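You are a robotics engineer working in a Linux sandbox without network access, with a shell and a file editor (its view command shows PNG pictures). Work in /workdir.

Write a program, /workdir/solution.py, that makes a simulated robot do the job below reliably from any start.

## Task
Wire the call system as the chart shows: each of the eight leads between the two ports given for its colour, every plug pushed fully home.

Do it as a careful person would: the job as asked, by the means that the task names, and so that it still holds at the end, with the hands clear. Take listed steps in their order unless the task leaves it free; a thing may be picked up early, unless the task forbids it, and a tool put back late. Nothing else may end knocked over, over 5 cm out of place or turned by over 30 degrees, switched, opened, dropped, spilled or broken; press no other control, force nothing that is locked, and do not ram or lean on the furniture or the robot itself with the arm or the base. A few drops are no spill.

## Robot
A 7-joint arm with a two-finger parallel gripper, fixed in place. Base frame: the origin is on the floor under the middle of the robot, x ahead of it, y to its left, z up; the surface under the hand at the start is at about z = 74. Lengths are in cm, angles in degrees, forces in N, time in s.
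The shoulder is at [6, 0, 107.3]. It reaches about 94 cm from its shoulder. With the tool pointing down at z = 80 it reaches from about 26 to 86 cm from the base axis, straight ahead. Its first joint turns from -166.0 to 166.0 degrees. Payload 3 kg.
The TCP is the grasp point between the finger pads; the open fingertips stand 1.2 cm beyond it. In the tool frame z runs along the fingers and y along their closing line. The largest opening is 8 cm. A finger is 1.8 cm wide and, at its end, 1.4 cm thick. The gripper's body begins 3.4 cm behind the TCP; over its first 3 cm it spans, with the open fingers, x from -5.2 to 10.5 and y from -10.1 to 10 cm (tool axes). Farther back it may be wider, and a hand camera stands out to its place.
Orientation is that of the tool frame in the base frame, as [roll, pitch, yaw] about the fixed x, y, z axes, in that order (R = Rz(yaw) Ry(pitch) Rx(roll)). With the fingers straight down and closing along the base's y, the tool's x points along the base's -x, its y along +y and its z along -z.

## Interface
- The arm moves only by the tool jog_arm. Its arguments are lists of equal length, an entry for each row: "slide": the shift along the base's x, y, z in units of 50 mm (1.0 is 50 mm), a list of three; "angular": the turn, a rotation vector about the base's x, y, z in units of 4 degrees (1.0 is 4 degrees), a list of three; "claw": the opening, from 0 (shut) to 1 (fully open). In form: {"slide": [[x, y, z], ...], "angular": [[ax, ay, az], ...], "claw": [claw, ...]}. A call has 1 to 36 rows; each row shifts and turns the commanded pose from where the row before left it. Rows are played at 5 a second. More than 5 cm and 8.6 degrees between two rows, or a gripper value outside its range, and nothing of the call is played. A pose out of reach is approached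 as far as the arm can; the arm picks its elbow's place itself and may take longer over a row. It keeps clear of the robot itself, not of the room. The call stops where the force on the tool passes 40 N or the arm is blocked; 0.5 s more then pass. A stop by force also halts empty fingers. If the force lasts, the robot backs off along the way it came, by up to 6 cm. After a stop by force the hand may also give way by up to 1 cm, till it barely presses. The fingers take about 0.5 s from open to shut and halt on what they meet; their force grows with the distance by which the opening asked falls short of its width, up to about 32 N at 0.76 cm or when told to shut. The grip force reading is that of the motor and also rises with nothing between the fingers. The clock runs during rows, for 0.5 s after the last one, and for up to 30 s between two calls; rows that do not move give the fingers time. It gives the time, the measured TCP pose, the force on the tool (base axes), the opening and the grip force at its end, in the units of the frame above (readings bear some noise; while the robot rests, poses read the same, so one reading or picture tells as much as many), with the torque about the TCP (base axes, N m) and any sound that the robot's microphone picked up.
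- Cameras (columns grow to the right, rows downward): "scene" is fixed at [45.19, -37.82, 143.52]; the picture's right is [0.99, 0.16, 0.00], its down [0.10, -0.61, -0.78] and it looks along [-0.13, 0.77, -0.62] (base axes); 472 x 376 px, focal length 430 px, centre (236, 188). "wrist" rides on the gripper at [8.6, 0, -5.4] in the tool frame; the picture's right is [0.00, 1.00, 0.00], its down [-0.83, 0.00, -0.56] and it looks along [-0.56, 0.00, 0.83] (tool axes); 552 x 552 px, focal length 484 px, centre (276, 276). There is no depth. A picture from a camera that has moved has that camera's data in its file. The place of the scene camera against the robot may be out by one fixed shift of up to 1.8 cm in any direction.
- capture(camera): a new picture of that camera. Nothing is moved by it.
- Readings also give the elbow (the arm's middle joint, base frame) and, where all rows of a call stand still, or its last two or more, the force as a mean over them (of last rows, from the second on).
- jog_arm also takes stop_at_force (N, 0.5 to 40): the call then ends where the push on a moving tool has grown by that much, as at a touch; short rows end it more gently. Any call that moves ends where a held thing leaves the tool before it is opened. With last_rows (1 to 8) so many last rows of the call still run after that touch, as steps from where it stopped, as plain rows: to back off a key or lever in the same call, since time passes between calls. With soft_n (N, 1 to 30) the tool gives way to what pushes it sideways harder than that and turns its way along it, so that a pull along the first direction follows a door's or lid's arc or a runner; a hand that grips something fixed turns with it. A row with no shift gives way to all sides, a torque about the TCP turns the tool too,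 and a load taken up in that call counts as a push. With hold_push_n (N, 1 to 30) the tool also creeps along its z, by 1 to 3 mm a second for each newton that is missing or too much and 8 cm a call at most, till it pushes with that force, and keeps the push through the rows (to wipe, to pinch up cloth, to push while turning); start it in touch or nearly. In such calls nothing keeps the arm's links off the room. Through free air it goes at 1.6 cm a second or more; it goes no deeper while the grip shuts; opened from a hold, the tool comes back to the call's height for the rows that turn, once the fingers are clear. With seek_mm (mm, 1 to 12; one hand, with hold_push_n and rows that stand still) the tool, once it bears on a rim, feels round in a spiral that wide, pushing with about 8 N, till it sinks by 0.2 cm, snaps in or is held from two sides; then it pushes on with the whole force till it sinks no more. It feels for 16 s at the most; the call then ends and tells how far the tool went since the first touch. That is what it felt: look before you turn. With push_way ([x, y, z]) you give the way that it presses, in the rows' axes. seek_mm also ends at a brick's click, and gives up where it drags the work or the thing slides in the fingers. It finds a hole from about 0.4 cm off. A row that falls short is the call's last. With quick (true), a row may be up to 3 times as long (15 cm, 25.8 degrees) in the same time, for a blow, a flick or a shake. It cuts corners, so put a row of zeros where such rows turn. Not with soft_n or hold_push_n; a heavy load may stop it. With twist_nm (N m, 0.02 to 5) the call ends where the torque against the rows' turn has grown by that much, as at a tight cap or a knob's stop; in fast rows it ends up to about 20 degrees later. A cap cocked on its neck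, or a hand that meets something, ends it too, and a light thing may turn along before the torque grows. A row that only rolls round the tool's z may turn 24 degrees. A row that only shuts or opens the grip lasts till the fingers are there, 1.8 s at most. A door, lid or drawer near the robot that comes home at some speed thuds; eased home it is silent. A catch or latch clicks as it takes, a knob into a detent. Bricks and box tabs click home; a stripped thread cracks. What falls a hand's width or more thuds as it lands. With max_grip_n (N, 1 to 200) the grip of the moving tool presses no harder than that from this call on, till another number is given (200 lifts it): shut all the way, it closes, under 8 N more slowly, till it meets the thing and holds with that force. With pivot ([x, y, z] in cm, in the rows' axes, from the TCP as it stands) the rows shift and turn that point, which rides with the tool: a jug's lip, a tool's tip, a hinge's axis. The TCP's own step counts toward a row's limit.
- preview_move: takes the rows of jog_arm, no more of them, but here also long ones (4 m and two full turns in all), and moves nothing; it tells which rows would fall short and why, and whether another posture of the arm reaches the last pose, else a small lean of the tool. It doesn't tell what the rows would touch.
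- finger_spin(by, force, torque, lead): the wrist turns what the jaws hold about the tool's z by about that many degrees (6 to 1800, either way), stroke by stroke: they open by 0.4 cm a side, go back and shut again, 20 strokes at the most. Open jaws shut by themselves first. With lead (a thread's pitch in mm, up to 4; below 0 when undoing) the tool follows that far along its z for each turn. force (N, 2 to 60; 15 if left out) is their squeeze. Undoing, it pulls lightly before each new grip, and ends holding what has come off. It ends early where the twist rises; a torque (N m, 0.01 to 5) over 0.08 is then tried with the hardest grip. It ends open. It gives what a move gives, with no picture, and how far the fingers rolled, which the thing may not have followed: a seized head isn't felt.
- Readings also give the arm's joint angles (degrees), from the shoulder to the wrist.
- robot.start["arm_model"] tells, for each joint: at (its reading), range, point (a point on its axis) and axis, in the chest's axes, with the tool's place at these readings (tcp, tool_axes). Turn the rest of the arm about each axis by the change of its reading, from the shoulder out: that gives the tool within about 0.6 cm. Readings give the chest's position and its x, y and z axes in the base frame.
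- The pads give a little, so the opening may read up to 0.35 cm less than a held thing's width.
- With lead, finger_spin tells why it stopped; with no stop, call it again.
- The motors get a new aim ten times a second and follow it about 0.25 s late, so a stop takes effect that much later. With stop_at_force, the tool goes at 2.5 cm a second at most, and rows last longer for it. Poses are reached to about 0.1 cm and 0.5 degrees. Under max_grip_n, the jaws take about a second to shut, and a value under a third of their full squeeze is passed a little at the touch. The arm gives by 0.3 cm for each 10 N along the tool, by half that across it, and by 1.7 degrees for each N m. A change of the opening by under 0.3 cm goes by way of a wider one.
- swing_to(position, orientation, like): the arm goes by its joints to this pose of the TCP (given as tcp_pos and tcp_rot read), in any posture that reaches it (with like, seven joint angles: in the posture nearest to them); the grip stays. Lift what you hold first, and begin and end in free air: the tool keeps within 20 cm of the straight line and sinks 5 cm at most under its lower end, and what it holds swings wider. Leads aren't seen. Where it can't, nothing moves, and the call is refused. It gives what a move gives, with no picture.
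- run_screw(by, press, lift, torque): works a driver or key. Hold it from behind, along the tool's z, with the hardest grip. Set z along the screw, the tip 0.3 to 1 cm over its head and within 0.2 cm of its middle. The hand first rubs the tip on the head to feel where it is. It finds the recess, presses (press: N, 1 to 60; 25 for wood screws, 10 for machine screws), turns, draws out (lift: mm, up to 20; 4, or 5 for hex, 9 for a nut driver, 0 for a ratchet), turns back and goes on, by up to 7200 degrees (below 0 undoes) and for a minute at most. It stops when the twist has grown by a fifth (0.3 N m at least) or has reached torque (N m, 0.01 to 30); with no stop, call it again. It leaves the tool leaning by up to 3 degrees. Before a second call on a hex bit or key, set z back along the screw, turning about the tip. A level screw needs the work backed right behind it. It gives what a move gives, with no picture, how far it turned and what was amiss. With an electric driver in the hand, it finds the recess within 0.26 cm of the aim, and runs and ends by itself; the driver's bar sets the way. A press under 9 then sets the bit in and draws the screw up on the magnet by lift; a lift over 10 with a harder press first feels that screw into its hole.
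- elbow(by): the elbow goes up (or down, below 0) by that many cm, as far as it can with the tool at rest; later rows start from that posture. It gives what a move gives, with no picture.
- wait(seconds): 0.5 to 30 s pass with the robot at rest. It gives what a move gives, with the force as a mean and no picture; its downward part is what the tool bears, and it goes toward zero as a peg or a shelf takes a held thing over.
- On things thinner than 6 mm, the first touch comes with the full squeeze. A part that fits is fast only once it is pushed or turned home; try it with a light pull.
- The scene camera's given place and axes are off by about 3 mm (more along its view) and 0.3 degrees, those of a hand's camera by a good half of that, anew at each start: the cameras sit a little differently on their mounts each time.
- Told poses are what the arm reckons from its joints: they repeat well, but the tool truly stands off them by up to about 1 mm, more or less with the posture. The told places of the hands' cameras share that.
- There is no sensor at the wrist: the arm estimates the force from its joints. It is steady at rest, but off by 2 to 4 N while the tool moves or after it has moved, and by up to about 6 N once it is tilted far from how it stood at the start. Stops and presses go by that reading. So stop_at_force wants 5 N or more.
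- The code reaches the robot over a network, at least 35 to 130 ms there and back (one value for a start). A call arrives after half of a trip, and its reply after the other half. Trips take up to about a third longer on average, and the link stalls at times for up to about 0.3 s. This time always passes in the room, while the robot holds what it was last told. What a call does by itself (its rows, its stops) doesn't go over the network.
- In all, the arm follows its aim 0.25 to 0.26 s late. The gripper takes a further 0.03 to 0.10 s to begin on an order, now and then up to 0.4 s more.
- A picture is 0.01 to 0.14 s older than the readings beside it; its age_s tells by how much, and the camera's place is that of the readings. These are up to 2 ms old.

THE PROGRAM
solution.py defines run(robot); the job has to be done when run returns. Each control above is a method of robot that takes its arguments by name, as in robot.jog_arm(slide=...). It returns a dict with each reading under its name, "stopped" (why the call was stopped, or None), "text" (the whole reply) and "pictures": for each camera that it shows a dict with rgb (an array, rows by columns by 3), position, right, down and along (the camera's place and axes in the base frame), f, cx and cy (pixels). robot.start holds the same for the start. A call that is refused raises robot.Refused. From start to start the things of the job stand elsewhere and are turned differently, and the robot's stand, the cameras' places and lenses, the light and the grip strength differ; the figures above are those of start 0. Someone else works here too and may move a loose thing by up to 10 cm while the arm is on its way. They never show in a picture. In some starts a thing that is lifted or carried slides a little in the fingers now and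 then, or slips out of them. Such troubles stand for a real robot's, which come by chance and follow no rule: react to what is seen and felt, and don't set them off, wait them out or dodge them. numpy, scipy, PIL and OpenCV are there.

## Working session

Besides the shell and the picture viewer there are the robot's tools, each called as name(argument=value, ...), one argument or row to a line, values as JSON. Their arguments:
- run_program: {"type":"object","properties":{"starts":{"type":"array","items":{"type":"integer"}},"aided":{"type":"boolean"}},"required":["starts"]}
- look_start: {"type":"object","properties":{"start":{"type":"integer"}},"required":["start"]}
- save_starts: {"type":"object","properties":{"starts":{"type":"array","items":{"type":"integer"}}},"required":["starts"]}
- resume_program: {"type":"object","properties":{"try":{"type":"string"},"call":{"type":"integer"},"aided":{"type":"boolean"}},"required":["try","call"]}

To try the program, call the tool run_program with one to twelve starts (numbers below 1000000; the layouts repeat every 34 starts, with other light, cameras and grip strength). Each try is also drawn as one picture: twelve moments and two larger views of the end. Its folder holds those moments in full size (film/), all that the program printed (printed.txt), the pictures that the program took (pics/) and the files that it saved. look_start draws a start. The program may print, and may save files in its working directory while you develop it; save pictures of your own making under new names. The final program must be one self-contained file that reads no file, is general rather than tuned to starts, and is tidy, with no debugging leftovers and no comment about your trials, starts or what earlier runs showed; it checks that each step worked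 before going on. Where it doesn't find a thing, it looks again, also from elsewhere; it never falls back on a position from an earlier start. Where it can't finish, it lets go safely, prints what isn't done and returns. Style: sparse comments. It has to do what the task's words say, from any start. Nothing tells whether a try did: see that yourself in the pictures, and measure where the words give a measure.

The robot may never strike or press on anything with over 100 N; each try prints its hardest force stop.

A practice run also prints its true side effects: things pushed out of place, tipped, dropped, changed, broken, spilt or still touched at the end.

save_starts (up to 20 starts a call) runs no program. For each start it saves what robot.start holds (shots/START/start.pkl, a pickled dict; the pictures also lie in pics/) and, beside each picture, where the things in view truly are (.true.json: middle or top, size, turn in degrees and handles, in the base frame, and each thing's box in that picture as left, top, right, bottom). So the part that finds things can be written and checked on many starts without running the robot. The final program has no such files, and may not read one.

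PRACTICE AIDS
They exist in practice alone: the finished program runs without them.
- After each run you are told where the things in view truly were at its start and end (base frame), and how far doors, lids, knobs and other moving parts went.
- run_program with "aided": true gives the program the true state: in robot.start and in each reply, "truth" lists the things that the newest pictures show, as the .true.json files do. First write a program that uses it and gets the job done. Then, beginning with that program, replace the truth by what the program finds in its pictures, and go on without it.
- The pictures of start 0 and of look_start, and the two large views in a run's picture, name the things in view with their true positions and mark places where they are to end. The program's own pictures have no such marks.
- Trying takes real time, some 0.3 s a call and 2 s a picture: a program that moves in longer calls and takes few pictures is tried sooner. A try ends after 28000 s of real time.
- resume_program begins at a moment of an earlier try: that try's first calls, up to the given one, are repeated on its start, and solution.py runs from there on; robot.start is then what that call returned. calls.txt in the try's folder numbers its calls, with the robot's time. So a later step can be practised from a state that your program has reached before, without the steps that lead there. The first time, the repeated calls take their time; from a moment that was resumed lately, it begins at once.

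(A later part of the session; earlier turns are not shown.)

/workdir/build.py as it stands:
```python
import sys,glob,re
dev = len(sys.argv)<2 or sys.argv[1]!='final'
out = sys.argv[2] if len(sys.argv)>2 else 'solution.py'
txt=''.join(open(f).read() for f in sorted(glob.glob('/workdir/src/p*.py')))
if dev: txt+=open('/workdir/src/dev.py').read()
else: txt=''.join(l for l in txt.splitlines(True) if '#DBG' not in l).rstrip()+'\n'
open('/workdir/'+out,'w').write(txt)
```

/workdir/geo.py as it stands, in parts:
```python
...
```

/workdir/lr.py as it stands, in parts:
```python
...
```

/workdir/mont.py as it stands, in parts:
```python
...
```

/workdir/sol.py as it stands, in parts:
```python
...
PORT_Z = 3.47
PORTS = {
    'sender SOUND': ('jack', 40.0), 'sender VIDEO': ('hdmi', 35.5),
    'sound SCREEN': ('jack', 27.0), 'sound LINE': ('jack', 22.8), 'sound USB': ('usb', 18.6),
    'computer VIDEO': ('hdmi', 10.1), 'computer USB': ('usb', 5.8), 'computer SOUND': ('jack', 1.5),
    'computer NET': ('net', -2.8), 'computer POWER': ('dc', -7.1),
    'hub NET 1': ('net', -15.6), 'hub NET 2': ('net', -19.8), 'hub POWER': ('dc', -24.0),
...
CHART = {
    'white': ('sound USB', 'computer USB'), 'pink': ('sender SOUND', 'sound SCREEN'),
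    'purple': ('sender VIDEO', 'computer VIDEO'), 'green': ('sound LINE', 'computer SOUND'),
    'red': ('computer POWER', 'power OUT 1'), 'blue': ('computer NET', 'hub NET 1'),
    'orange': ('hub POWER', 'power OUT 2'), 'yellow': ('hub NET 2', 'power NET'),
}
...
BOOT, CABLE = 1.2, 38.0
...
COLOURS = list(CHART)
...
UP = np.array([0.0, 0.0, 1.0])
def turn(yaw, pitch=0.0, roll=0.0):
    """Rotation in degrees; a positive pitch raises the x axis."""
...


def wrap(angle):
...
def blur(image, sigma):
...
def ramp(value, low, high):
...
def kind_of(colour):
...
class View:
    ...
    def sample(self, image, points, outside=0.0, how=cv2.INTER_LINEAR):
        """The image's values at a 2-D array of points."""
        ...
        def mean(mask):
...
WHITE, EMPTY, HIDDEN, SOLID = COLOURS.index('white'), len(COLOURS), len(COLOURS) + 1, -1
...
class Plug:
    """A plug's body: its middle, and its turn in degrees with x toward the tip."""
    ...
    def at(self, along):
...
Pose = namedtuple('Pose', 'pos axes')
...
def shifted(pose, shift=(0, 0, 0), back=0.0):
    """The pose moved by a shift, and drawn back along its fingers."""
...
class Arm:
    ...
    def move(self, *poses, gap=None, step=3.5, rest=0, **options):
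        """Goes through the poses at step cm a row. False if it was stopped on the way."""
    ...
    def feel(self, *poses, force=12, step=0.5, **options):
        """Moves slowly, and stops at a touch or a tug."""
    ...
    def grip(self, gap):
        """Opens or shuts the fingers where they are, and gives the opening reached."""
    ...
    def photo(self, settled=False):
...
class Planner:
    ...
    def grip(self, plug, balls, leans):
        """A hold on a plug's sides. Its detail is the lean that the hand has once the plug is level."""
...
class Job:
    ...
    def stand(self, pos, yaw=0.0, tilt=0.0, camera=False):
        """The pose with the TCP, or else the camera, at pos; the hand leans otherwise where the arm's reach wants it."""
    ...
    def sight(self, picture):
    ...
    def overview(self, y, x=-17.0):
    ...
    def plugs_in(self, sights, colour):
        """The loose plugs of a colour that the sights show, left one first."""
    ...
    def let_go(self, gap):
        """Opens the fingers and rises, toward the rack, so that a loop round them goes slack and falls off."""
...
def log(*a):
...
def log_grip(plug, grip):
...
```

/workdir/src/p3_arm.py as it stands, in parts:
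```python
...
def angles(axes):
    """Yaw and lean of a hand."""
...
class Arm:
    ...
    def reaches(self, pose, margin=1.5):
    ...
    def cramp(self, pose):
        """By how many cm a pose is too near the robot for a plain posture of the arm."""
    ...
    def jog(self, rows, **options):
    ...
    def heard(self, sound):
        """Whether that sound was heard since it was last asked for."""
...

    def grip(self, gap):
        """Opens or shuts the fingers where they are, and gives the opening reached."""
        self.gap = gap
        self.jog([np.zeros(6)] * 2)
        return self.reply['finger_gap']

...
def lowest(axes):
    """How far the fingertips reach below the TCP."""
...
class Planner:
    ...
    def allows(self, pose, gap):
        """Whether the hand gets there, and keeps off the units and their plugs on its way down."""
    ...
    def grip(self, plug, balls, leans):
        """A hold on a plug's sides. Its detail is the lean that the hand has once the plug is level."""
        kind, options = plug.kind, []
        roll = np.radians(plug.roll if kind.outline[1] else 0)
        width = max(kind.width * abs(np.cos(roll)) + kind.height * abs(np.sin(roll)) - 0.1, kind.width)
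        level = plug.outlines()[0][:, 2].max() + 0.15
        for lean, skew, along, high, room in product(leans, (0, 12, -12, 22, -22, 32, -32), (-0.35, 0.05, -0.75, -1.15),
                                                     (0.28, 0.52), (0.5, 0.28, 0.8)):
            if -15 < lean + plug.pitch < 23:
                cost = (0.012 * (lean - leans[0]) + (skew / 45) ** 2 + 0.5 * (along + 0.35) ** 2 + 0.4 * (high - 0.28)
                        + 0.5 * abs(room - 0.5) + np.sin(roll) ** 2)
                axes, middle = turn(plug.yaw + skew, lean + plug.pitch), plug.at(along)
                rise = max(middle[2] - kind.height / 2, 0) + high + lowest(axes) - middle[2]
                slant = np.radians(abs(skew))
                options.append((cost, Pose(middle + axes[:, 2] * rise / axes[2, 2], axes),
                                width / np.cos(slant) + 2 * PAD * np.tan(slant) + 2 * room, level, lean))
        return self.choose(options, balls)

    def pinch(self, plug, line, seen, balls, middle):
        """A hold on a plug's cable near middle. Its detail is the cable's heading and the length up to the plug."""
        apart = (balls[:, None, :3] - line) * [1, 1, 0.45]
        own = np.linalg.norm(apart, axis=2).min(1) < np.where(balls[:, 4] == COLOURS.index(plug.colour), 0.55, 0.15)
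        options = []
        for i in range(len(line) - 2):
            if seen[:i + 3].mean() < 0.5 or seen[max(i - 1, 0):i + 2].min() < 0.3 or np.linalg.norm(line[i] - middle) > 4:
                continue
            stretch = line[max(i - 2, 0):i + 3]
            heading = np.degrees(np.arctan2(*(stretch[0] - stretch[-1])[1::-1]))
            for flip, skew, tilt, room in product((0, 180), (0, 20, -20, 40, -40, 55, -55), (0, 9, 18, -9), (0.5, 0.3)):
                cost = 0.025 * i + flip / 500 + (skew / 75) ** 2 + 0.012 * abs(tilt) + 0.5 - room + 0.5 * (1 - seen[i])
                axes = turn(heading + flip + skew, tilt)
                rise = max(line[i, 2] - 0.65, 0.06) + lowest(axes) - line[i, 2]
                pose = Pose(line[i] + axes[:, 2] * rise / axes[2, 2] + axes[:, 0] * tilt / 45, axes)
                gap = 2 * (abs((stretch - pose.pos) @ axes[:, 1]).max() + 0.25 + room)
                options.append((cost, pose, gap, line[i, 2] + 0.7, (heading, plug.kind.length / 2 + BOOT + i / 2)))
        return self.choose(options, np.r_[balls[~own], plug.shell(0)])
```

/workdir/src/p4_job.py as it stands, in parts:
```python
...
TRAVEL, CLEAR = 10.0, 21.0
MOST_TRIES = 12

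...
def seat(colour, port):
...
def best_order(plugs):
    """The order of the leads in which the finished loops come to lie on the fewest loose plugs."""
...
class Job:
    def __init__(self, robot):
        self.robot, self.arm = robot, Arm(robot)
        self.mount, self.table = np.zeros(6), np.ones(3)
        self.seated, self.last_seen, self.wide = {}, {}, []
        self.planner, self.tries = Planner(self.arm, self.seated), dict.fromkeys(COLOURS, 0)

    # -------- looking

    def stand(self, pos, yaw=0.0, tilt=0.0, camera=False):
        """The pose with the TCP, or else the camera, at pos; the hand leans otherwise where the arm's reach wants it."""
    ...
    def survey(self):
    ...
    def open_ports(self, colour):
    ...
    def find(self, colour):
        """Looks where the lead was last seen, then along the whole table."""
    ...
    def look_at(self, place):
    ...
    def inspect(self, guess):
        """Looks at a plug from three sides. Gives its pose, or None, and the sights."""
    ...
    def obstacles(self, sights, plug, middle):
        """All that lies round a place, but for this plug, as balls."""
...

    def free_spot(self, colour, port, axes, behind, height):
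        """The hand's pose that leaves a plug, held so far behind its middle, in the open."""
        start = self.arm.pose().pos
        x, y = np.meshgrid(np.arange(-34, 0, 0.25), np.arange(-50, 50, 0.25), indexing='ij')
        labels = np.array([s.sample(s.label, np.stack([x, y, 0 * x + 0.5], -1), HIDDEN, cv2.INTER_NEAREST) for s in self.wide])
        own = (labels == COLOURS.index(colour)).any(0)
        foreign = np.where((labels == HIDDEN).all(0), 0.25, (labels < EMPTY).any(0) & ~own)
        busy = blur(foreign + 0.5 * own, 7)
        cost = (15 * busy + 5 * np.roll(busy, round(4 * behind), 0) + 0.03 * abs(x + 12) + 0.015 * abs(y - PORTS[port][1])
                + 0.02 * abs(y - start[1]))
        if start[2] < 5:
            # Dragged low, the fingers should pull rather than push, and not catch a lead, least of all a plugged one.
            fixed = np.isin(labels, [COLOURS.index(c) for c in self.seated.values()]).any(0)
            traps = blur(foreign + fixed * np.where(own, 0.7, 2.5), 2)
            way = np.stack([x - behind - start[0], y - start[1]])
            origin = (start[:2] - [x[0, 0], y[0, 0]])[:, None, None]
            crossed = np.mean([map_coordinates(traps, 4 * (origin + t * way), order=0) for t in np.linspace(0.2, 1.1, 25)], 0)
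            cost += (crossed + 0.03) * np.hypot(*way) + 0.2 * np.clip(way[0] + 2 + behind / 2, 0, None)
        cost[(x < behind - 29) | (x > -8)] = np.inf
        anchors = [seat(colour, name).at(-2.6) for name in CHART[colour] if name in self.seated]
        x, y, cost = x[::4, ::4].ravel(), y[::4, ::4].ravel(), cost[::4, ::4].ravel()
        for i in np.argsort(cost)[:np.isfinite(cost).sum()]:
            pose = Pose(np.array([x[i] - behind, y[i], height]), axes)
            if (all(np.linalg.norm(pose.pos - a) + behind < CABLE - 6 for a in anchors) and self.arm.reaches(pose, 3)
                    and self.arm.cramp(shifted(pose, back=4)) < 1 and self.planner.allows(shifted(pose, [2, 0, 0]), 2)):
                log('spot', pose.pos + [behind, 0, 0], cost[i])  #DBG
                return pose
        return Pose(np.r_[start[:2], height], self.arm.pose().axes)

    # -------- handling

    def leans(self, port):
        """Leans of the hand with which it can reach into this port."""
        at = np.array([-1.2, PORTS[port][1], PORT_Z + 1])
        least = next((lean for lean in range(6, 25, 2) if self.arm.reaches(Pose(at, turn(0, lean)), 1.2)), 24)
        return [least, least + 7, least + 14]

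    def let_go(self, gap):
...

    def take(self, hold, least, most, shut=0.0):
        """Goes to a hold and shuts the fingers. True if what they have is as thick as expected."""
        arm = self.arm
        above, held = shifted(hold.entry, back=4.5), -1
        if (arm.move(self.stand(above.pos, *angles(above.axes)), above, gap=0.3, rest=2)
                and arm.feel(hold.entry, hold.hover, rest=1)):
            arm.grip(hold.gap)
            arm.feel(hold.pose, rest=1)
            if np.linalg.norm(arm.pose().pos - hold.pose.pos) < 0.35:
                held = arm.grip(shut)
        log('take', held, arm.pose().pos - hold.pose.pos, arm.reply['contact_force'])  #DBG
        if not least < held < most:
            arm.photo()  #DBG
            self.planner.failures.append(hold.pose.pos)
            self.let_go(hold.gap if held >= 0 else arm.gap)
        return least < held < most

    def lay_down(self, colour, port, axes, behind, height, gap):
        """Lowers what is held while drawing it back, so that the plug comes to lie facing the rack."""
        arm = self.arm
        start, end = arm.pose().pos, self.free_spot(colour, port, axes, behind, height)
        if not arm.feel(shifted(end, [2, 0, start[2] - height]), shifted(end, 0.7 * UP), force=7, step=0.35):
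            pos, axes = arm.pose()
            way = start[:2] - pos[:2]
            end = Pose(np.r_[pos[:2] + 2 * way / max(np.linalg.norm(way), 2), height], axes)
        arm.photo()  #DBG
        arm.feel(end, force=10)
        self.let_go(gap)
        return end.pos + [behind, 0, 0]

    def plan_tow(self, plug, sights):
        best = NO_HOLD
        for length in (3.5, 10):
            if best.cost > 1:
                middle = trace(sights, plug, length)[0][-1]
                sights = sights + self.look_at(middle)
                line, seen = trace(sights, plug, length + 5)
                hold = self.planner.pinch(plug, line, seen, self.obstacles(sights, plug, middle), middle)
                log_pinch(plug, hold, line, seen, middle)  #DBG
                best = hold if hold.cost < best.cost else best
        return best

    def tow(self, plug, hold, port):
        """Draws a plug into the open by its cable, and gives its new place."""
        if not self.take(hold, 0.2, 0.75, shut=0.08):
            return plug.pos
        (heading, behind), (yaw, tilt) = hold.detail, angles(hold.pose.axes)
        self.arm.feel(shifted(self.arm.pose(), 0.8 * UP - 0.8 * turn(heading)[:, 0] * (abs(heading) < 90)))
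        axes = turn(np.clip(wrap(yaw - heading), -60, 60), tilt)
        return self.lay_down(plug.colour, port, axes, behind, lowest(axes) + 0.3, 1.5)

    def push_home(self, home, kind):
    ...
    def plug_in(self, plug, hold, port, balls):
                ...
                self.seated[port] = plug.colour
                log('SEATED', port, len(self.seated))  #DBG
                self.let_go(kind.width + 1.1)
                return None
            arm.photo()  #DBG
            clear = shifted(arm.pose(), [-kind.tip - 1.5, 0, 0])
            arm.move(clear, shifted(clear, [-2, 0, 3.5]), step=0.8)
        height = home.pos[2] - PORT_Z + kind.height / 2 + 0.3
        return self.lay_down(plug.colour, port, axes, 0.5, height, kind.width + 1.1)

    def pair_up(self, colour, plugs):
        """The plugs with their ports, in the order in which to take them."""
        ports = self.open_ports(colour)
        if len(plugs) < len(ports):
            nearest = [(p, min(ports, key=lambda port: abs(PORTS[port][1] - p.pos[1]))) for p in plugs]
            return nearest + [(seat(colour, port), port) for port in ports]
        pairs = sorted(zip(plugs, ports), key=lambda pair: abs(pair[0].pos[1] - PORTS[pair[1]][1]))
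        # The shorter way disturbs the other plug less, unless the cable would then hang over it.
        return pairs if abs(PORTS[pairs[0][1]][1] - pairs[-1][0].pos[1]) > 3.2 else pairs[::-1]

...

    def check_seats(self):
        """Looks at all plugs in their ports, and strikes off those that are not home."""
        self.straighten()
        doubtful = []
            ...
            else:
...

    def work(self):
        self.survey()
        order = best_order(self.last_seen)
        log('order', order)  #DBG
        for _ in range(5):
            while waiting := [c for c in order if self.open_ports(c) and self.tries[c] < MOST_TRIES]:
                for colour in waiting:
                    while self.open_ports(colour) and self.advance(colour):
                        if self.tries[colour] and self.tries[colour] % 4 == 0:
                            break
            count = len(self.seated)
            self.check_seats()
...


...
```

resume_program(
  try="018_start12",
  call=475,
)

```text
start 12: the program ran to its end; ended at 1048 s after 26 calls; force stops 0; side effects: none; picture: runs/021_start12/film.png
truly, at the start (base frame, cm): white lead middle [-1.2, 59.2, 74.3]; white plug middle [8.5, 66.2, 74.6], turned -65.0 degrees; white plug middle [10.4, 62.2, 74.6], turned -65.0 degrees; pink lead middle [17.6, 48.8, 74.3]; pink plug middle [21.8, 60.3, 74.6], turned -31.0 degrees; pink plug middle [25.6, 58.1, 74.6], turned -31.0 degrees; purple lead middle [19.0, 39.0, 74.3]; purple plug middle [22.9, 50.3, 74.6], turned -29.0 degrees; purple plug middle [26.7, 48.2, 74.6], turned -29.0 degrees; green lead middle [25.0, 33.6, 74.4]; green plug middle [30.5, 44.5, 74.6], turned -35.0 degrees; green plug middle [34.0, 41.8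, 74.6], turned -44.0 degrees; red lead middle [28.7, 30.5, 74.3]; red plug middle [39.5, 35.5, 74.6], turned -74.0 degrees; red plug middle [40.8, 31.3, 74.6], turned -76.0 degrees; blue lead middle [43.6, 19.5, 74.3]
truly, at the end (base frame, cm): white lead middle [28.6, 45.8, 76.4]; white plug middle [30.8, 57.8, 77.5], turned -45.0 degrees; white plug middle [39.8, 48.7, 77.7], turned -45.0 degrees; pink lead middle [12.5, 60.0, 75.6]; pink plug middle [15.8, 73.1, 77.5], turned -45.0 degrees; pink plug middle [25.0, 63.9, 77.5], turned -45.0 degrees; purple lead middle [20.9, 53.9, 75.7]; purple plug middle [18.8, 69.8, 77.4], turned -45.0 degrees; purple plug middle [36.8, 51.8, 77.5], turned -46.0 degrees; green lead middle [28.1, 45.6, 75.7]; green plug middle [28.0, 60.9, 77.5], turned -45.0 degrees; green plug middle [43.1, 45.9, 77.5], turned -45.0 degrees; red lead middle [47.9, 19.8, 74.8]; red plug middle [39.6, 33.9, 74.7], turned 14.0 degrees; red plug middle [64.7, 22.6, 74.6], turned -52.0 degrees; blue lead middle [42.9, 29.7, 74.8]
```

```bash
cd /workdir; grep -v SEATED runs/021_start12/log.txt | cut -c1-200; python3 lr.py 5 0.5 021_start12:0,1,2,3,4,5,6,7,8,9
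```

```text
0 #-1 calibrated [0.01 0.14 0.00]
1012 #0 towed [-14.11 -12.97 1.40] 0.29
1013 #1 open [-14.12 -12.97 1.41] 0.99
1014 #2 open [-14.12 -12.97 1.41] 2.50
1016 #3 open [-14.12 -12.97 1.41] 3.97
1017 #4 open [-14.10 -12.98 1.41] 5.41
1019 #5 up [-14.05 -13.00 3.07] 5.44
1020 #6 up [-14.01 -13.02 4.67] 5.44
1024 #6   !move [-13.72 -13.11 10.06] None (5.90 3.40 -5.20) stopped in row 13: the force on the tool changed by as much as was asked; the commanded pose now lies on the row's line, as far along as th
1024 #7 up [-13.72 -13.11 10.06] 5.44
1026 #7   !move [-17.35 -11.81 23.05] pop, pop (0.30 0.40 -2.10) None
1026 #8 (([-2.47 -13.06 0.53 39.49 1.38 -7.37] 0.86))
1048 #9 (([-2.46 -13.07 0.52 39.56 1.47 -4.93] 0.85))
```

View /workdir/v/a.png

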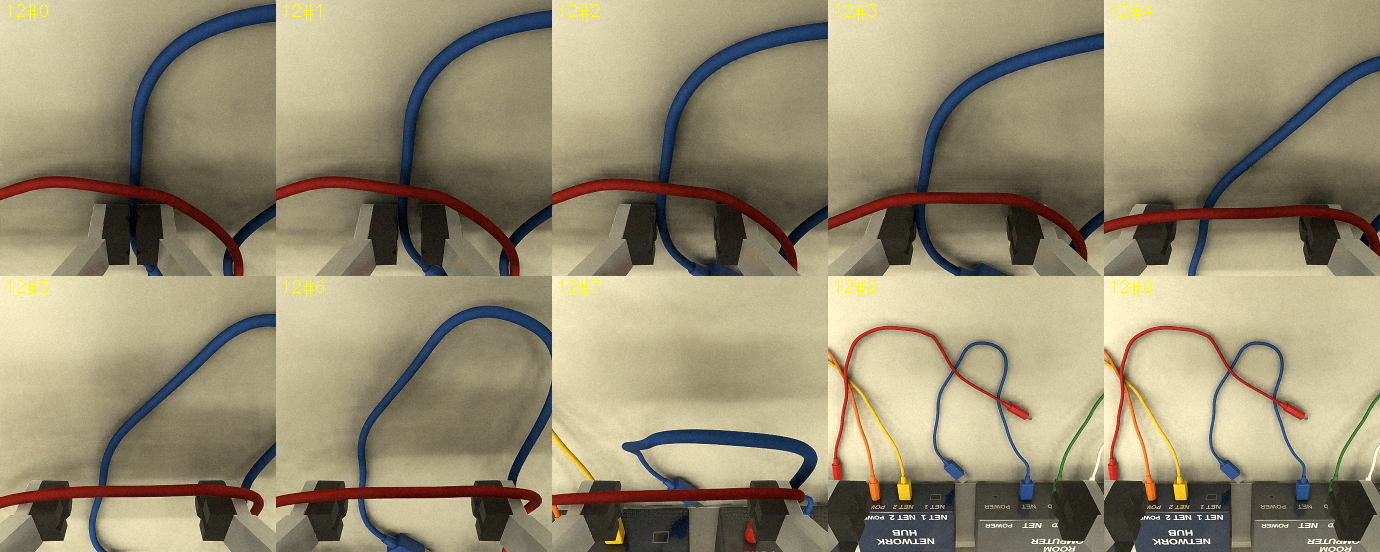

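```bash
cd /workdir; cat > exp.py <<'EOF'
def experiment(job):
    arm = job.arm
    def show(tag):
        arm.photo(); log(tag, arm.pose().pos, arm.reply['finger_gap'])
    pose = Pose(np.array([-6.15, -16.15, 1.26]), turn(7))
    above = shifted(pose, back=6)
    arm.move(job.stand(above.pos, 7, 0), above, gap=1.64, rest=2)
    arm.feel(pose, rest=1)
    arm.grip(0.08)
    arm.feel(shifted(arm.pose(), [-0.8, 0, 0.8]))
    end = Pose(np.array([-14.1, -13, 1.3]), turn(0))
    arm.feel(shifted(end, [2, 0, 0.76]), shifted(end, 0.7 * UP), force=7, step=0.35)
    arm.feel(end); show('towed')
    for i in range(2):
        job.robot.wait(seconds=30); show('held')
    arm.grip(1.5); show('open')
    job.let_go(1.5)
    s = job.sight(job.overview(-12)); log([(p.pose, p.quality) for p in job.plugs_in([s], 'blue')])
EOF
python3 mkexp.py 018_start12 997.8
```

```text
['475', '997.7', 's', 'capture'] 15
```

resume_program(
  try="018_start12",
  call=475,
)

```text
start 12: the program ran to its end; ended at 1088 s after 18 calls; force stops 0; side effects: none; picture: runs/022_start12/film.png
truly, at the start (base frame, cm): white lead middle [-1.2, 59.2, 74.3]; white plug middle [8.5, 66.2, 74.6], turned -65.0 degrees; white plug middle [10.4, 62.2, 74.6], turned -65.0 degrees; pink lead middle [17.6, 48.8, 74.3]; pink plug middle [21.8, 60.3, 74.6], turned -31.0 degrees; pink plug middle [25.6, 58.1, 74.6], turned -31.0 degrees; purple lead middle [19.0, 39.0, 74.3]; purple plug middle [22.9, 50.3, 74.6], turned -29.0 degrees; purple plug middle [26.7, 48.2, 74.6], turned -29.0 degrees; green lead middle [25.0, 33.6, 74.4]; green plug middle [30.5, 44.5, 74.6], turned -35.0 degrees; green plug middle [34.0, 41.8, 74.6], turned -44.0 degrees; red lead middle [28.7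, 30.5, 74.3]; red plug middle [39.5, 35.5, 74.6], turned -74.0 degrees; red plug middle [40.8, 31.3, 74.6], turned -76.0 degrees; blue lead middle [43.6, 19.5, 74.3]
truly, at the end (base frame, cm): white lead middle [28.6, 45.8, 76.4]; white plug middle [30.8, 57.8, 77.5], turned -45.0 degrees; white plug middle [39.8, 48.7, 77.7], turned -45.0 degrees; pink lead middle [12.5, 60.0, 75.6]; pink plug middle [15.8, 73.1, 77.5], turned -45.0 degrees; pink plug middle [25.0, 63.9, 77.5], turned -45.0 degrees; purple lead middle [20.9, 53.9, 75.7]; purple plug middle [18.8, 69.8, 77.4], turned -45.0 degrees; purple plug middle [36.8, 51.8, 77.5], turned -46.0 degrees; green lead middle [28.1, 45.6, 75.7]; green plug middle [28.0, 60.9, 77.5], turned -45.0 degrees; green plug middle [43.1, 45.9, 77.5], turned -45.0 degrees; red lead middle [49.4, 25.1, 75.9]; red plug middle [49.0, 39.6, 77.4], turned -43.0 degrees; red plug middle [66.0, 22.4, 77.5], turned -49.0 degrees; blue lead middle [44.6, 29.6, 75.0]
```

```bash
cd /workdir; grep -v SEATED runs/022_start12/log.txt | cut -c1-200; python3 lr.py 5 0.5 022_start12:0,1,2,3,4 018_start12:41,45,48,49,57
```

```text
0 #-1 calibrated [0.01 0.14 0.00]
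1012 #0 towed [-14.13 -13.07 1.47] 0.26
1012 #1 held [-14.13 -13.07 1.47] 0.26
1012 #2 held [-14.13 -13.07 1.47] 0.26
1074 #3 open [-14.14 -13.06 1.48] 1.47
1087 #4 (([-1.79 -12.99 0.57 48.11 -2.34 -0.20] 0.81))
```

View /workdir/v/a.png

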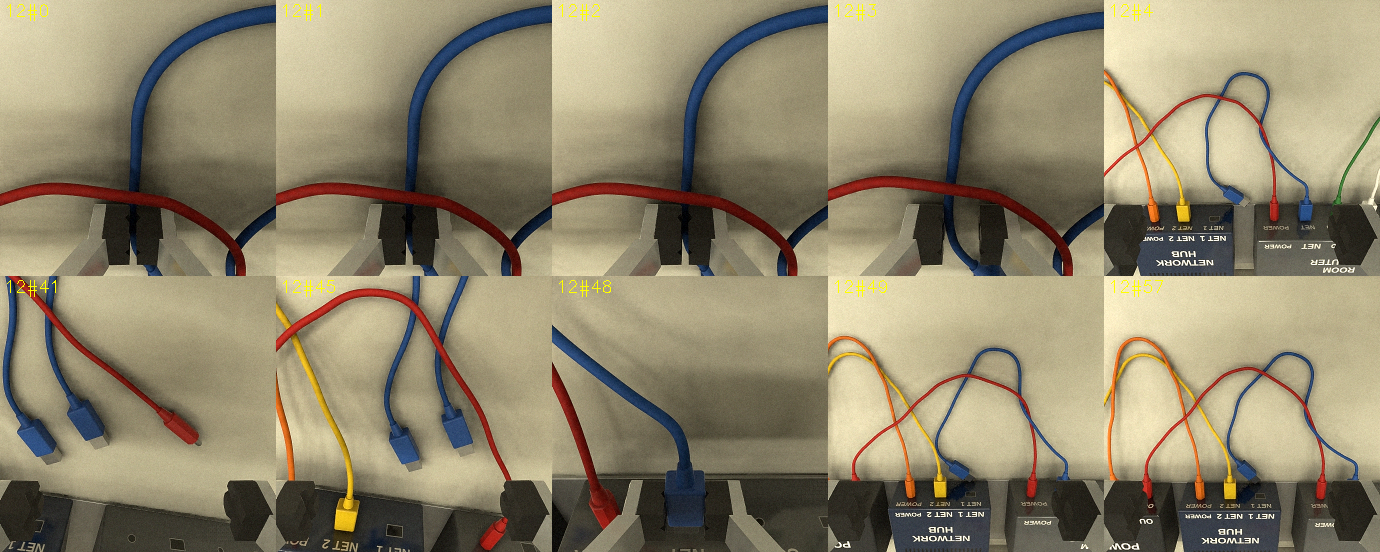

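```bash
cd /workdir; cat > st2.py <<'EOF'
import glob,re,sys,numpy as np,collections
from sol import kind_of
C=collections.defaultdict(lambda:[0,0]); bad=[]
for f in sorted(sum([glob.glob('runs/%s_*/log.txt'%b) for b in sys.argv[1:]],[])):
    moves=[]
    L=open(f).read().splitlines()
    for k,l in enumerate(L):
        m=re.match(r'\d+ #\d+ find (\w+)',l)
        if m: moves=[]; c=m.group(1)
        m=re.search(r' grip (\S+) rel \[(\S+) \S+ \S+\] skew (\S+)',l)
        if m: moves.append((float(m.group(1)),'g',float(m.group(2)),abs(float(m.group(3)))))
        m=re.search(r' pinch (\d\S+) ',l)
        if m: moves.append((float(m.group(1))+.3,'p',0,0))
        m=re.search(r' take (\S+) ',l)
        if m and moves:
            cost,kind,al,sk=min(moves); g=float(m.group(1)); w=kind_of(c).width
            rest=' '.join(L[k+1:k+9]).split(' find ')[0]
            ok='SEATED' in rest if kind=='g' else 0.2<g<0.75
            key=(kind,sk) if kind=='g' else (kind,0); C[key][0]+=ok; C[key][1]+=1
            key=('cost '+kind,min(int(cost/0.4),5)*0.4); C[key][0]+=ok; C[key][1]+=1
            if not ok and kind=='g': bad.append((f.split('/')[1],l.split()[1],c,cost,al,sk,g,'LOST' in rest,'insert' in rest))
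for k in sorted(C): print(k,C[k])
for b in bad: print(*b)
EOF
python3 st2.py 016 018
```

```text
('cost g', 0.0) [166, 175]
('cost g', 0.4) [18, 29]
('cost g', 0.8) [2, 10]
('cost p', 0.0) [3, 3]
('cost p', 0.4) [37, 40]
('cost p', 0.8) [21, 25]
('cost p', 1.2000000000000002) [2, 2]
('cost p', 1.6) [0, 2]
('g', 0.0) [154, 177]
('g', 12.0) [26, 30]
('g', 22.0) [5, 6]
('g', 32.0) [1, 1]
('p', 0) [63, 72]
016_start11 #42 yellow 0.34 -0.83 12.0 1.52 True False
016_start11 #57 red 0.59 -0.6 12.0 -1.0 False False
016_start11 #62 red 0.81 -0.85 12.0 0.0 False False
016_start23 #47 blue 0.36 -0.45 0.0 1.55 True False
016_start7 #36 orange 0.65 -1.57 0.0 0.28 False False
016_start7 #115 green 0.86 -1.25 12.0 0.0 False False
016_start7 #131 green 0.06 -0.46 0.0 -1.0 False False
016_start7 #136 green 0.34 -0.06 0.0 -1.0 False False
016_start7 #157 pink 0.0 -0.47 0.0 -1.0 False False
016_start7 #163 pink 0.0 -0.47 0.0 -1.0 False False
016_start7 #168 pink 0.16 -0.87 0.0 -1.0 False False
016_start7 #173 pink 0.65 -0.07 0.0 -1.0 False False
016_start7 #186 green 0.99 -1.24 0.0 -1.0 False False
016_start7 #194 green 0.0 -0.46 0.0 -1.0 False False
016_start7 #199 green 0.69 -0.86 0.0 -1.0 False False
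016_start7 #210 green 0.64 -0.05 0.0 -1.0 False False
016_start7 #231 pink 0.67 -0.07 0.0 -1.0 False False
016_start7 #237 pink 0.74 -0.07 0.0 -1.0 False False
016_start7 #245 pink 0.13 -0.47 0.0 -1.0 False False
016_start7 #253 pink 0.73 -1.44 0.0 -1.0 False False
016_start7 #274 green 0.42 -0.48 0.0 -1.0 False False
016_start7 #284 green 0.44 -0.06 0.0 -1.0 False False
016_start7 #326 pink 0.85 -1.49 0.0 -1.0 False False
016_start7 #335 pink 0.97 -1.42 0.0 -1.0 False False
016_start7 #343 pink 0.89 -1.49 0.0 -1.0 False False
016_start7 #351 pink 0.93 -0.07 0.0 -1.0 False False
018_start27 #88 red 0.97 -1.22 22.0 0.0 False False
018_start27 #308 orange 0.46 -0.46 0.0 -1.0 False False
```

```bash
cd /workdir; cp -r src src_v3; python3 - <<'EOF'
import re
p='src/p3_arm.py'; s=open(p).read()
s=s.replace('''    def grip(self, gap):
        """Opens or shuts the fingers where they are, and gives the opening reached."""
        self.gap = gap
        self.jog([np.zeros(6)] * 2)
''','''    def grip(self, gap, force=200):
        """Opens or shuts the fingers where they are, and gives the opening reached."""
        self.gap = gap
        self.jog([np.zeros(6)] * 2, max_grip_n=force)
''')
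s=s.replace('''        for lean, skew, along, high, room in product(leans, (0, 12, -12, 22, -22, 32, -32), (-0.35, 0.05, -0.75, -1.15),
                                                     (0.28, 0.52), (0.5, 0.28, 0.8)):
            if -15 < lean + plug.pitch < 23:
''','''        skews = (0, 12, -12, 22, -22, 32, -32, np.clip(-wrap(plug.yaw), -32, 32))
        for lean, skew, along, high, room in product(leans, skews, (-0.35, 0.05, -0.75, -1.15), (0.28, 0.52), (0.5, 0.28, 0.8)):
            if -15 < lean + plug.pitch < 23 and (abs(skew) < 25 or along < 0):
''')
s=s.replace('''            for flip, skew, tilt, room in product((0, 180), (0, 20, -20, 40, -40, 55, -55), (0, 9, 18, -9), (0.5, 0.3)):
                cost = 0.025 * i + flip / 500 + (skew / 75) ** 2 + 0.012 * abs(tilt) + 0.5 - room + 0.5 * (1 - seen[i])
                axes = turn(heading + flip + skew, tilt)
                rise = max(line[i, 2] - 0.65, 0.06) + lowest(axes) - line[i, 2]
''','''            skews = (0, 20, -20, 40, -40, 55, -55, np.clip(-heading, -55, 55))
            levels = sorted({max(line[i, 2] - below, 0.08) for below in (1.4, 0.65)})
            for flip, skew, tilt, room, level in product((0, 180), skews, (0, 9, 18, -9), (0.5, 0.3), levels):
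                cost = (0.035 * i + flip / 500 + (skew / 90) ** 2 + 0.008 * abs(tilt) + 0.5 - room + 0.5 * (1 - seen[i])
                        + 0.6 * (level - levels[0]))
                axes = turn(heading + flip + skew, tilt)
                rise = level + lowest(axes) - line[i, 2]
''')
open(p,'w').write(s)

p='src/p4_job.py'; s=open(p).read()
a=s.index('    def free_spot('); b=s.index('    # -------- handling')
s=s[:a]+'''    def free_spot(self, colour, port, axes, heading, behind, height):
        """The hand's pose that leaves a plug in the open; the plug is so far ahead of the hand, along that heading."""
        start, earlier = self.arm.pose().pos, self.spots[colour]
        x, y = np.meshgrid(np.arange(-34, 0, 0.25), np.arange(-50, 50, 0.25), indexing='ij')
        labels = np.array([s.sample(s.label, np.stack([x, y, 0 * x + 0.5], -1), HIDDEN, cv2.INTER_NEAREST) for s in self.wide])
        own = (labels == COLOURS.index(colour)).any(0)
        foreign = np.where((labels == HIDDEN).all(0), 0.25, (labels < EMPTY).any(0) & ~own)
        busy, ahead = blur(foreign + 0.5 * own, 7), behind * turn(heading)[:2, 0]
        cost = (15 * busy + 5 * np.roll(busy, (4 * ahead).round().astype(int), (0, 1)) + 0.03 * abs(x + 12)
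                + 0.015 * abs(y - PORTS[port][1]) + 0.02 * abs(y - start[1])
                + sum(1.5 * np.exp(-((x - u) ** 2 + (y - v) ** 2) / 25) for u, v, _ in earlier))
        anchors = [seat(colour, name).at(-2.6) for name in CHART[colour] if name in self.seated]
        for anchor in anchors:
            # The lead springs back toward the side of its plugged end.
            cost += 0.3 * np.clip(x + 12, 0, None) + 0.3 * np.clip(7 - (y - anchor[1]) * np.sign(heading), 0, None)
        if start[2] < 5:
            # Dragged low, the fingers should pull rather than push, and not catch a lead, least of all a plugged one.
            fixed = np.isin(labels, [COLOURS.index(c) for c in self.seated.values()]).any(0)
            traps = blur(foreign + fixed * np.where(own, 0.7, 2.5), 2)
            way = np.stack([x, y]) - (ahead + start[:2])[:, None, None]
            origin = (start[:2] - [x[0, 0], y[0, 0]])[:, None, None]
            crossed = np.mean([map_coordinates(traps, 4 * (origin + t * way), order=0) for t in np.linspace(0.2, 1.1, 25)], 0)
            cost += (crossed + 0.03) * np.hypot(*way) + 0.2 * np.clip(way[0] + 2 + behind / 2, 0, None)
        cost[(x < ahead[0] - 29) | (x > -8)] = np.inf
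        x, y, cost = x[::4, ::4].ravel(), y[::4, ::4].ravel(), cost[::4, ::4].ravel()
        for i in np.argsort(cost)[:np.isfinite(cost).sum()]:
            pose = Pose(np.r_[[x[i], y[i]] - ahead, height], axes)
            if (all(np.linalg.norm(pose.pos - a) + behind < CABLE - 6 for a in anchors) and self.arm.reaches(pose, 3)
                    and self.arm.cramp(shifted(pose, back=4)) < 1 and self.planner.allows(shifted(pose, [1, 0, 0]), 3)):
                log('spot', x[i], y[i], 'hand', pose.pos, angles(axes), cost[i])  #DBG
                return pose
        return Pose(np.r_[start[:2], height], self.arm.pose().axes)

'''+s[b:]
s=s.replace('''    def take(self, hold, least, most, shut=0.0):''','''    def take(self, hold, least, most, force=200):''')
s=s.replace('held = arm.grip(shut)','held = arm.grip(0, force)')
s=s.replace("not self.take(hold, 0.2, 0.75, shut=0.08)","not self.take(hold, 0.2, 0.8, force=7.5)")
a=s.index('    def lay_down('); b=s.index('    def plan_tow(')
s=s[:a]+'''    def lay_down(self, colour, port, skew, tilt, behind, height, gap):
        """Lowers what is held while drawing it back. The plug comes to face the rack, turned from a plugged twin."""
        arm = self.arm
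        heading = sum(25 * np.sign(PORTS[port][1] - PORTS[name][1]) for name in CHART[colour] if name in self.seated)
        axes = turn(np.clip(heading + skew, -60, 60), tilt)
        start, end = arm.pose().pos, self.free_spot(colour, port, axes, heading, behind, height)
        self.spots[colour].append(end.pos + behind * turn(heading)[:, 0])
        if not arm.feel(shifted(end, [1, 0, start[2] - height]), shifted(end, 0.5 * UP), force=7, step=0.35):
            pos, axes = arm.pose()
            way = start[:2] - pos[:2]
            end = Pose(np.r_[pos[:2] + 2 * way / max(np.linalg.norm(way), 2), height], axes)
        arm.photo()  #DBG
        arm.feel(end, force=10)
        self.let_go(gap)
        return end.pos + behind * turn(heading)[:, 0]

'''+s[b:]
s=s.replace('''        axes = turn(np.clip(wrap(yaw - heading), -60, 60), tilt)
        return self.lay_down(plug.colour, port, axes, behind, lowest(axes) + 0.3, 1.5)
''','''        return self.lay_down(plug.colour, port, wrap(yaw - heading), tilt, behind, lowest(hold.pose.axes) + 0.15, 2.8)

    def pull_out(self, colour, port):
        """Takes a plug out of its port again, so that its lead no longer presses the other plug to the rack."""
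        arm, plug, kind = self.arm, seat(colour, port), kind_of(colour)
        del self.seated[port]
        hold = self.planner.grip(plug, self.obstacles(self.look_at(plug.pos), plug, plug.pos), self.leans(port))
        log('PULL OUT', port)  #DBG
        log_grip(plug, hold)  #DBG
        if hold.cost > 2 or not self.take(hold, kind.width - 0.17, kind.width + 0.1):
            self.seated[port] = colour
            return
        arm.feel(shifted(arm.pose(), [-kind.tip - 1.5, 0, 0]), force=35, step=0.3)
        log('pulled', arm.heard('pop'), arm.pose().pos, arm.reply['finger_gap'])  #DBG
        arm.heard('pop')
        arm.feel(shifted(arm.pose(), [-4, 0, 2]), force=8)
        height = hold.pose.pos[2] - PORT_Z + kind.height / 2 + 0.3
        place = self.lay_down(colour, port, 0, hold.detail, 0.5, height, kind.width + 1.1)
        self.last_seen[colour].append(Plug(colour, [*place, 0, 0, 0]))
        self.spots[colour] = []
''')
s=s.replace("return self.lay_down(plug.colour, port, axes, 0.5, height, kind.width + 1.1)","return self.lay_down(plug.colour, port, 0, lean, 0.5, height, kind.width + 1.1)")
s=s.replace('''        self.planner, self.tries = Planner(self.arm, self.seated), dict.fromkeys(COLOURS, 0)
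''','''        self.planner, self.tries = Planner(self.arm, self.seated), dict.fromkeys(COLOURS, 0)
        self.spots = {colour: [] for colour in COLOURS}
''')
a=s.index('        pairs = sorted(zip(plugs, ports)'); b=s.index('    def check_seats(')
s=s[:a]+'''
        def risk(pair):
            """The other plug should stay well off the rack, and not get the cable hung over it."""
            (plug, port), other = pair, next((p for p in plugs if p is not pair[0]), pair[0])
            y = PORTS[port][1]
            return other.pos[0] + 0.06 * abs(y - plug.pos[1]) + 2 * ramp(abs(y - other.pos[1]), 4, 2)

        return sorted(zip(plugs, ports), key=risk)

    def options(self, colour):
        """What may be done with the loose plugs of a lead: rows of cost, plug, whether it is a tow, and action."""
        found, moves, pairs = [], [], self.pair_up(colour, self.find(colour))
        for guess, port in pairs:
            plug, sights = self.inspect(guess)
            if plug is None or any(np.linalg.norm(plug.pos - other.pos) < 0.9 for _, other, *_ in found):
                continue
            balls = self.obstacles(sights, plug, plug.pos)
            hold = self.planner.grip(plug, balls, self.leans(port))
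            log_grip(plug, hold)  #DBG
            # A plug near the rack is hard to get away once its twin is in.
            delay = sum(ramp(other.pos[0], -6, -4) for _, other, *_ in found)
            found.append((guess, plug, port, sights, delay))
            moves.append((hold.cost + delay, guess, False, partial(self.plug_in, plug, hold, port, balls)))
            if hold.cost < 0.8:
                break
        for guess, plug, port, sights, delay in found:
            if min(move[0] for move in moves) > 1.0:
                hold = self.plan_tow(plug, sights)
                cost = hold.cost + delay + 0.3 + 0.25 * len(self.spots[colour])
                moves.append((cost, guess, True, partial(self.tow, plug, hold, port)))
        return moves

    def advance(self, colour):
        """Tries to seat one more plug of this lead, or else to get one into the open. False if nothing was tried."""
        limit = 1.2 + 0.4 * self.tries[colour]
        self.tries[colour] += 1
        cost, guess, towing, action = min(self.options(colour), key=lambda move: move[0], default=(np.inf, None, True, None))
        taken = [port for port in CHART[colour] if port in self.seated]
        if taken and (towing and len(self.spots[colour]) >= 2 or cost > limit and self.tries[colour] % 4 == 0):
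            self.pull_out(colour, taken[0])
        elif cost > limit:
            return False
        else:
            place = action()
            others = [p for p in self.last_seen[colour] if p is not guess]
            self.last_seen[colour] = others + ([] if place is None else [Plug(colour, [*place, 0, 0, 0])])
            if place is None:
                self.spots[colour] = []
        if self.arm.heard('pop'):
            self.check_seats()
        return True

'''+s[b:]
open(p,'w').write(s)
EOF
grep -n "tries" src/p4_job.py
```

```text
35:        self.planner, self.tries = Planner(self.arm, self.seated), dict.fromkeys(COLOURS, 0)
408:        limit = 1.2 + 0.4 * self.tries[colour]
409:        self.tries[colour] += 1
412:        if taken and (towing and len(self.spots[colour]) >= 2 or cost > limit and self.tries[colour] % 4 == 0):
446:                self.last_seen[home.colour], self.tries[home.colour] = [plug or home], 0
453:            while waiting := [c for c in order if self.open_ports(c) and self.tries[c] < MOST_TRIES]:
456:                        if self.tries[colour] and self.tries[colour] % 4 == 0:
```

```bash
cd /workdir; python3 - <<'EOF'
p='src/p4_job.py'; s=open(p).read()
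s=s.replace("MOST_TRIES = 12","MOST_TRIES = 24")
s=s.replace('''        self.seated, self.last_seen, self.wide = {}, {}, []
        self.planner, self.tries = Planner(self.arm, self.seated), dict.fromkeys(COLOURS, 0)
        self.spots = {colour: [] for colour in COLOURS}
''','''        self.seated, self.last_seen, self.wide = {}, {}, []
        self.planner = Planner(self.arm, self.seated)
        # For each lead: all tries; the tries, and the spots where it was laid down, since it last got further.
        self.tries, self.setbacks = dict.fromkeys(COLOURS, 0), dict.fromkeys(COLOURS, 0)
        self.spots = {colour: [] for colour in COLOURS}
''')
s=s.replace('''        limit = 1.2 + 0.4 * self.tries[colour]
        self.tries[colour] += 1
''','''        limit = 1.2 + 0.4 * self.setbacks[colour]
        self.tries[colour] += 1
        self.setbacks[colour] += 1
''')
s=s.replace("cost > limit and self.tries[colour] % 4 == 0):","cost > limit and self.setbacks[colour] > 3):")
s=s.replace('''            if place is None:
                self.spots[colour] = []
''','''            if place is None:
                self.spots[colour], self.setbacks[colour] = [], 0
''')
s=s.replace('''        self.last_seen[colour].append(Plug(colour, [*place, 0, 0, 0]))
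        self.spots[colour] = []
''','''        self.last_seen[colour].append(Plug(colour, [*place, 0, 0, 0]))
        self.spots[colour], self.setbacks[colour] = [], 1
''')
s=s.replace("self.last_seen[home.colour], self.tries[home.colour] = [plug or home], 0","self.last_seen[home.colour].append(plug or home)")
s=s.replace('''                    while self.open_ports(colour) and self.advance(colour):
                        if self.tries[colour] and self.tries[colour] % 4 == 0:
                            break
''','''                    for _ in range(8):
                        if not (self.open_ports(colour) and self.advance(colour)):
                            break
''')
s=s.replace('''    def work(self):
        self.survey()
        order = best_order(self.last_seen)
        log('order', order)  #DBG
''','''    def work(self):
        self.survey()
        self.wire(best_order(self.last_seen))

    def wire(self, order):
        log('order', order)  #DBG
''')
open(p,'w').write(s)
EOF
cat > exp.py <<'EOF'
def experiment(job):
    job.wire(COLOURS)
EOF
grep -n " find blue" runs/018_start12/log.txt | head -9 | tail -3 | cut -c1-60; python3 mkexp.py 018_start12 984; python3 sl.py 018_start27 | cut -c1-110 | grep -E "find|ok:" | tr '\n' ';' | cut -c1-1800
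```

```text
145:1029 #130 find blue 1 (([-1.66 -12.48 0.58 49.15] 0.77))
151:1072 #138 find blue 1 (([-1.67 -12.74 0.58 48.89] 0.80))
158:1115 #146 find blue 1 (([-1.61 -13.41 0.58 48.40] 0.78))
['461', '983.4', 's', 'elbow'] 15
  ok: blue*;    103 #22 find blue 1;  ok: blue yellow yellow orange*;    333 #50 find orange 1;    367 #58 find orange 1;    401 #66 find orange 1;    435 #74 find orange 1;    471 #82 find red 1;    509 #90 find red 1;  ok: red* red pink pink green green purple*;    901 #141 find purple 1;    947 #152 find purple 1;    993 #163 find purple 1;    1038 #174 find purple 1;  ok: white white;    1203 #195 find orange 1;    1249 #206 find orange 1;    1289 #217 find orange 1;    1341 #230 find orange 3;    1395 #243 find purple 3;    1441 #251 find purple 1;    1484 #259 find purple 1;    1525 #267 find purple 1;    1570 #275 find orange 1;    1610 #286 find orange 1;    1656 #297 find orange 1;    1696 #305 find orange 1;    1727 #310 find purple 1;    1768 #318 find purple 1;    1810 #326 find purple 1;  ok: purple*;
```

resume_program(
  try="018_start12",
  call=475,
)

```text
start 12: the program ran to its end; ended at 1869 s after 506 calls; force stops 0; side effects: none; picture: runs/023_start12/film.png
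truly, at the start (base frame, cm): white lead middle [-1.2, 59.2, 74.3]; white plug middle [8.5, 66.2, 74.6], turned -65.0 degrees; white plug middle [10.4, 62.2, 74.6], turned -65.0 degrees; pink lead middle [17.6, 48.8, 74.3]; pink plug middle [21.8, 60.3, 74.6], turned -31.0 degrees; pink plug middle [25.6, 58.1, 74.6], turned -31.0 degrees; purple lead middle [19.0, 39.0, 74.3]; purple plug middle [22.9, 50.3, 74.6], turned -29.0 degrees; purple plug middle [26.7, 48.2, 74.6], turned -29.0 degrees; green lead middle [25.0, 33.6, 74.4]; green plug middle [30.5, 44.5, 74.6], turned -35.0 degrees; green plug middle [34.0, 41.8, 74.6], turned -44.0 degrees; red lead middle [28.7, 30.5, 74.3]; red plug middle [39.5, 35.5, 74.6], turned -74.0 degrees; red plug middle [40.8, 31.3, 74.6], turned -76.0 degrees; blue lead middle [43.6, 19.5, 74.3]
truly, at the end (base frame, cm): white lead middle [28.6, 45.8, 76.4]; white plug middle [30.8, 57.8, 77.5], turned -45.0 degrees; white plug middle [39.8, 48.7, 77.7], turned -45.0 degrees; pink lead middle [12.5, 60.0, 75.6]; pink plug middle [15.8, 73.1, 77.5], turned -45.0 degrees; pink plug middle [25.0, 63.9, 77.5], turned -45.0 degrees; purple lead middle [20.9, 53.9, 75.7]; purple plug middle [18.8, 69.8, 77.4], turned -45.0 degrees; purple plug middle [36.8, 51.8, 77.5], turned -46.0 degrees; green lead middle [28.2, 45.6, 75.7]; green plug middle [28.0, 60.9, 77.5], turned -45.0 degrees; green plug middle [43.1, 45.9, 77.5], turned -45.0 degrees; red lead middle [49.7, 25.3, 76.1]; red plug middle [49.0, 39.7, 77.5], turned -45.0 degrees; red plug middle [66.2, 22.4, 77.5], turned -45.0 degrees; blue lead middle [43.2, 30.7, 75.5]
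```

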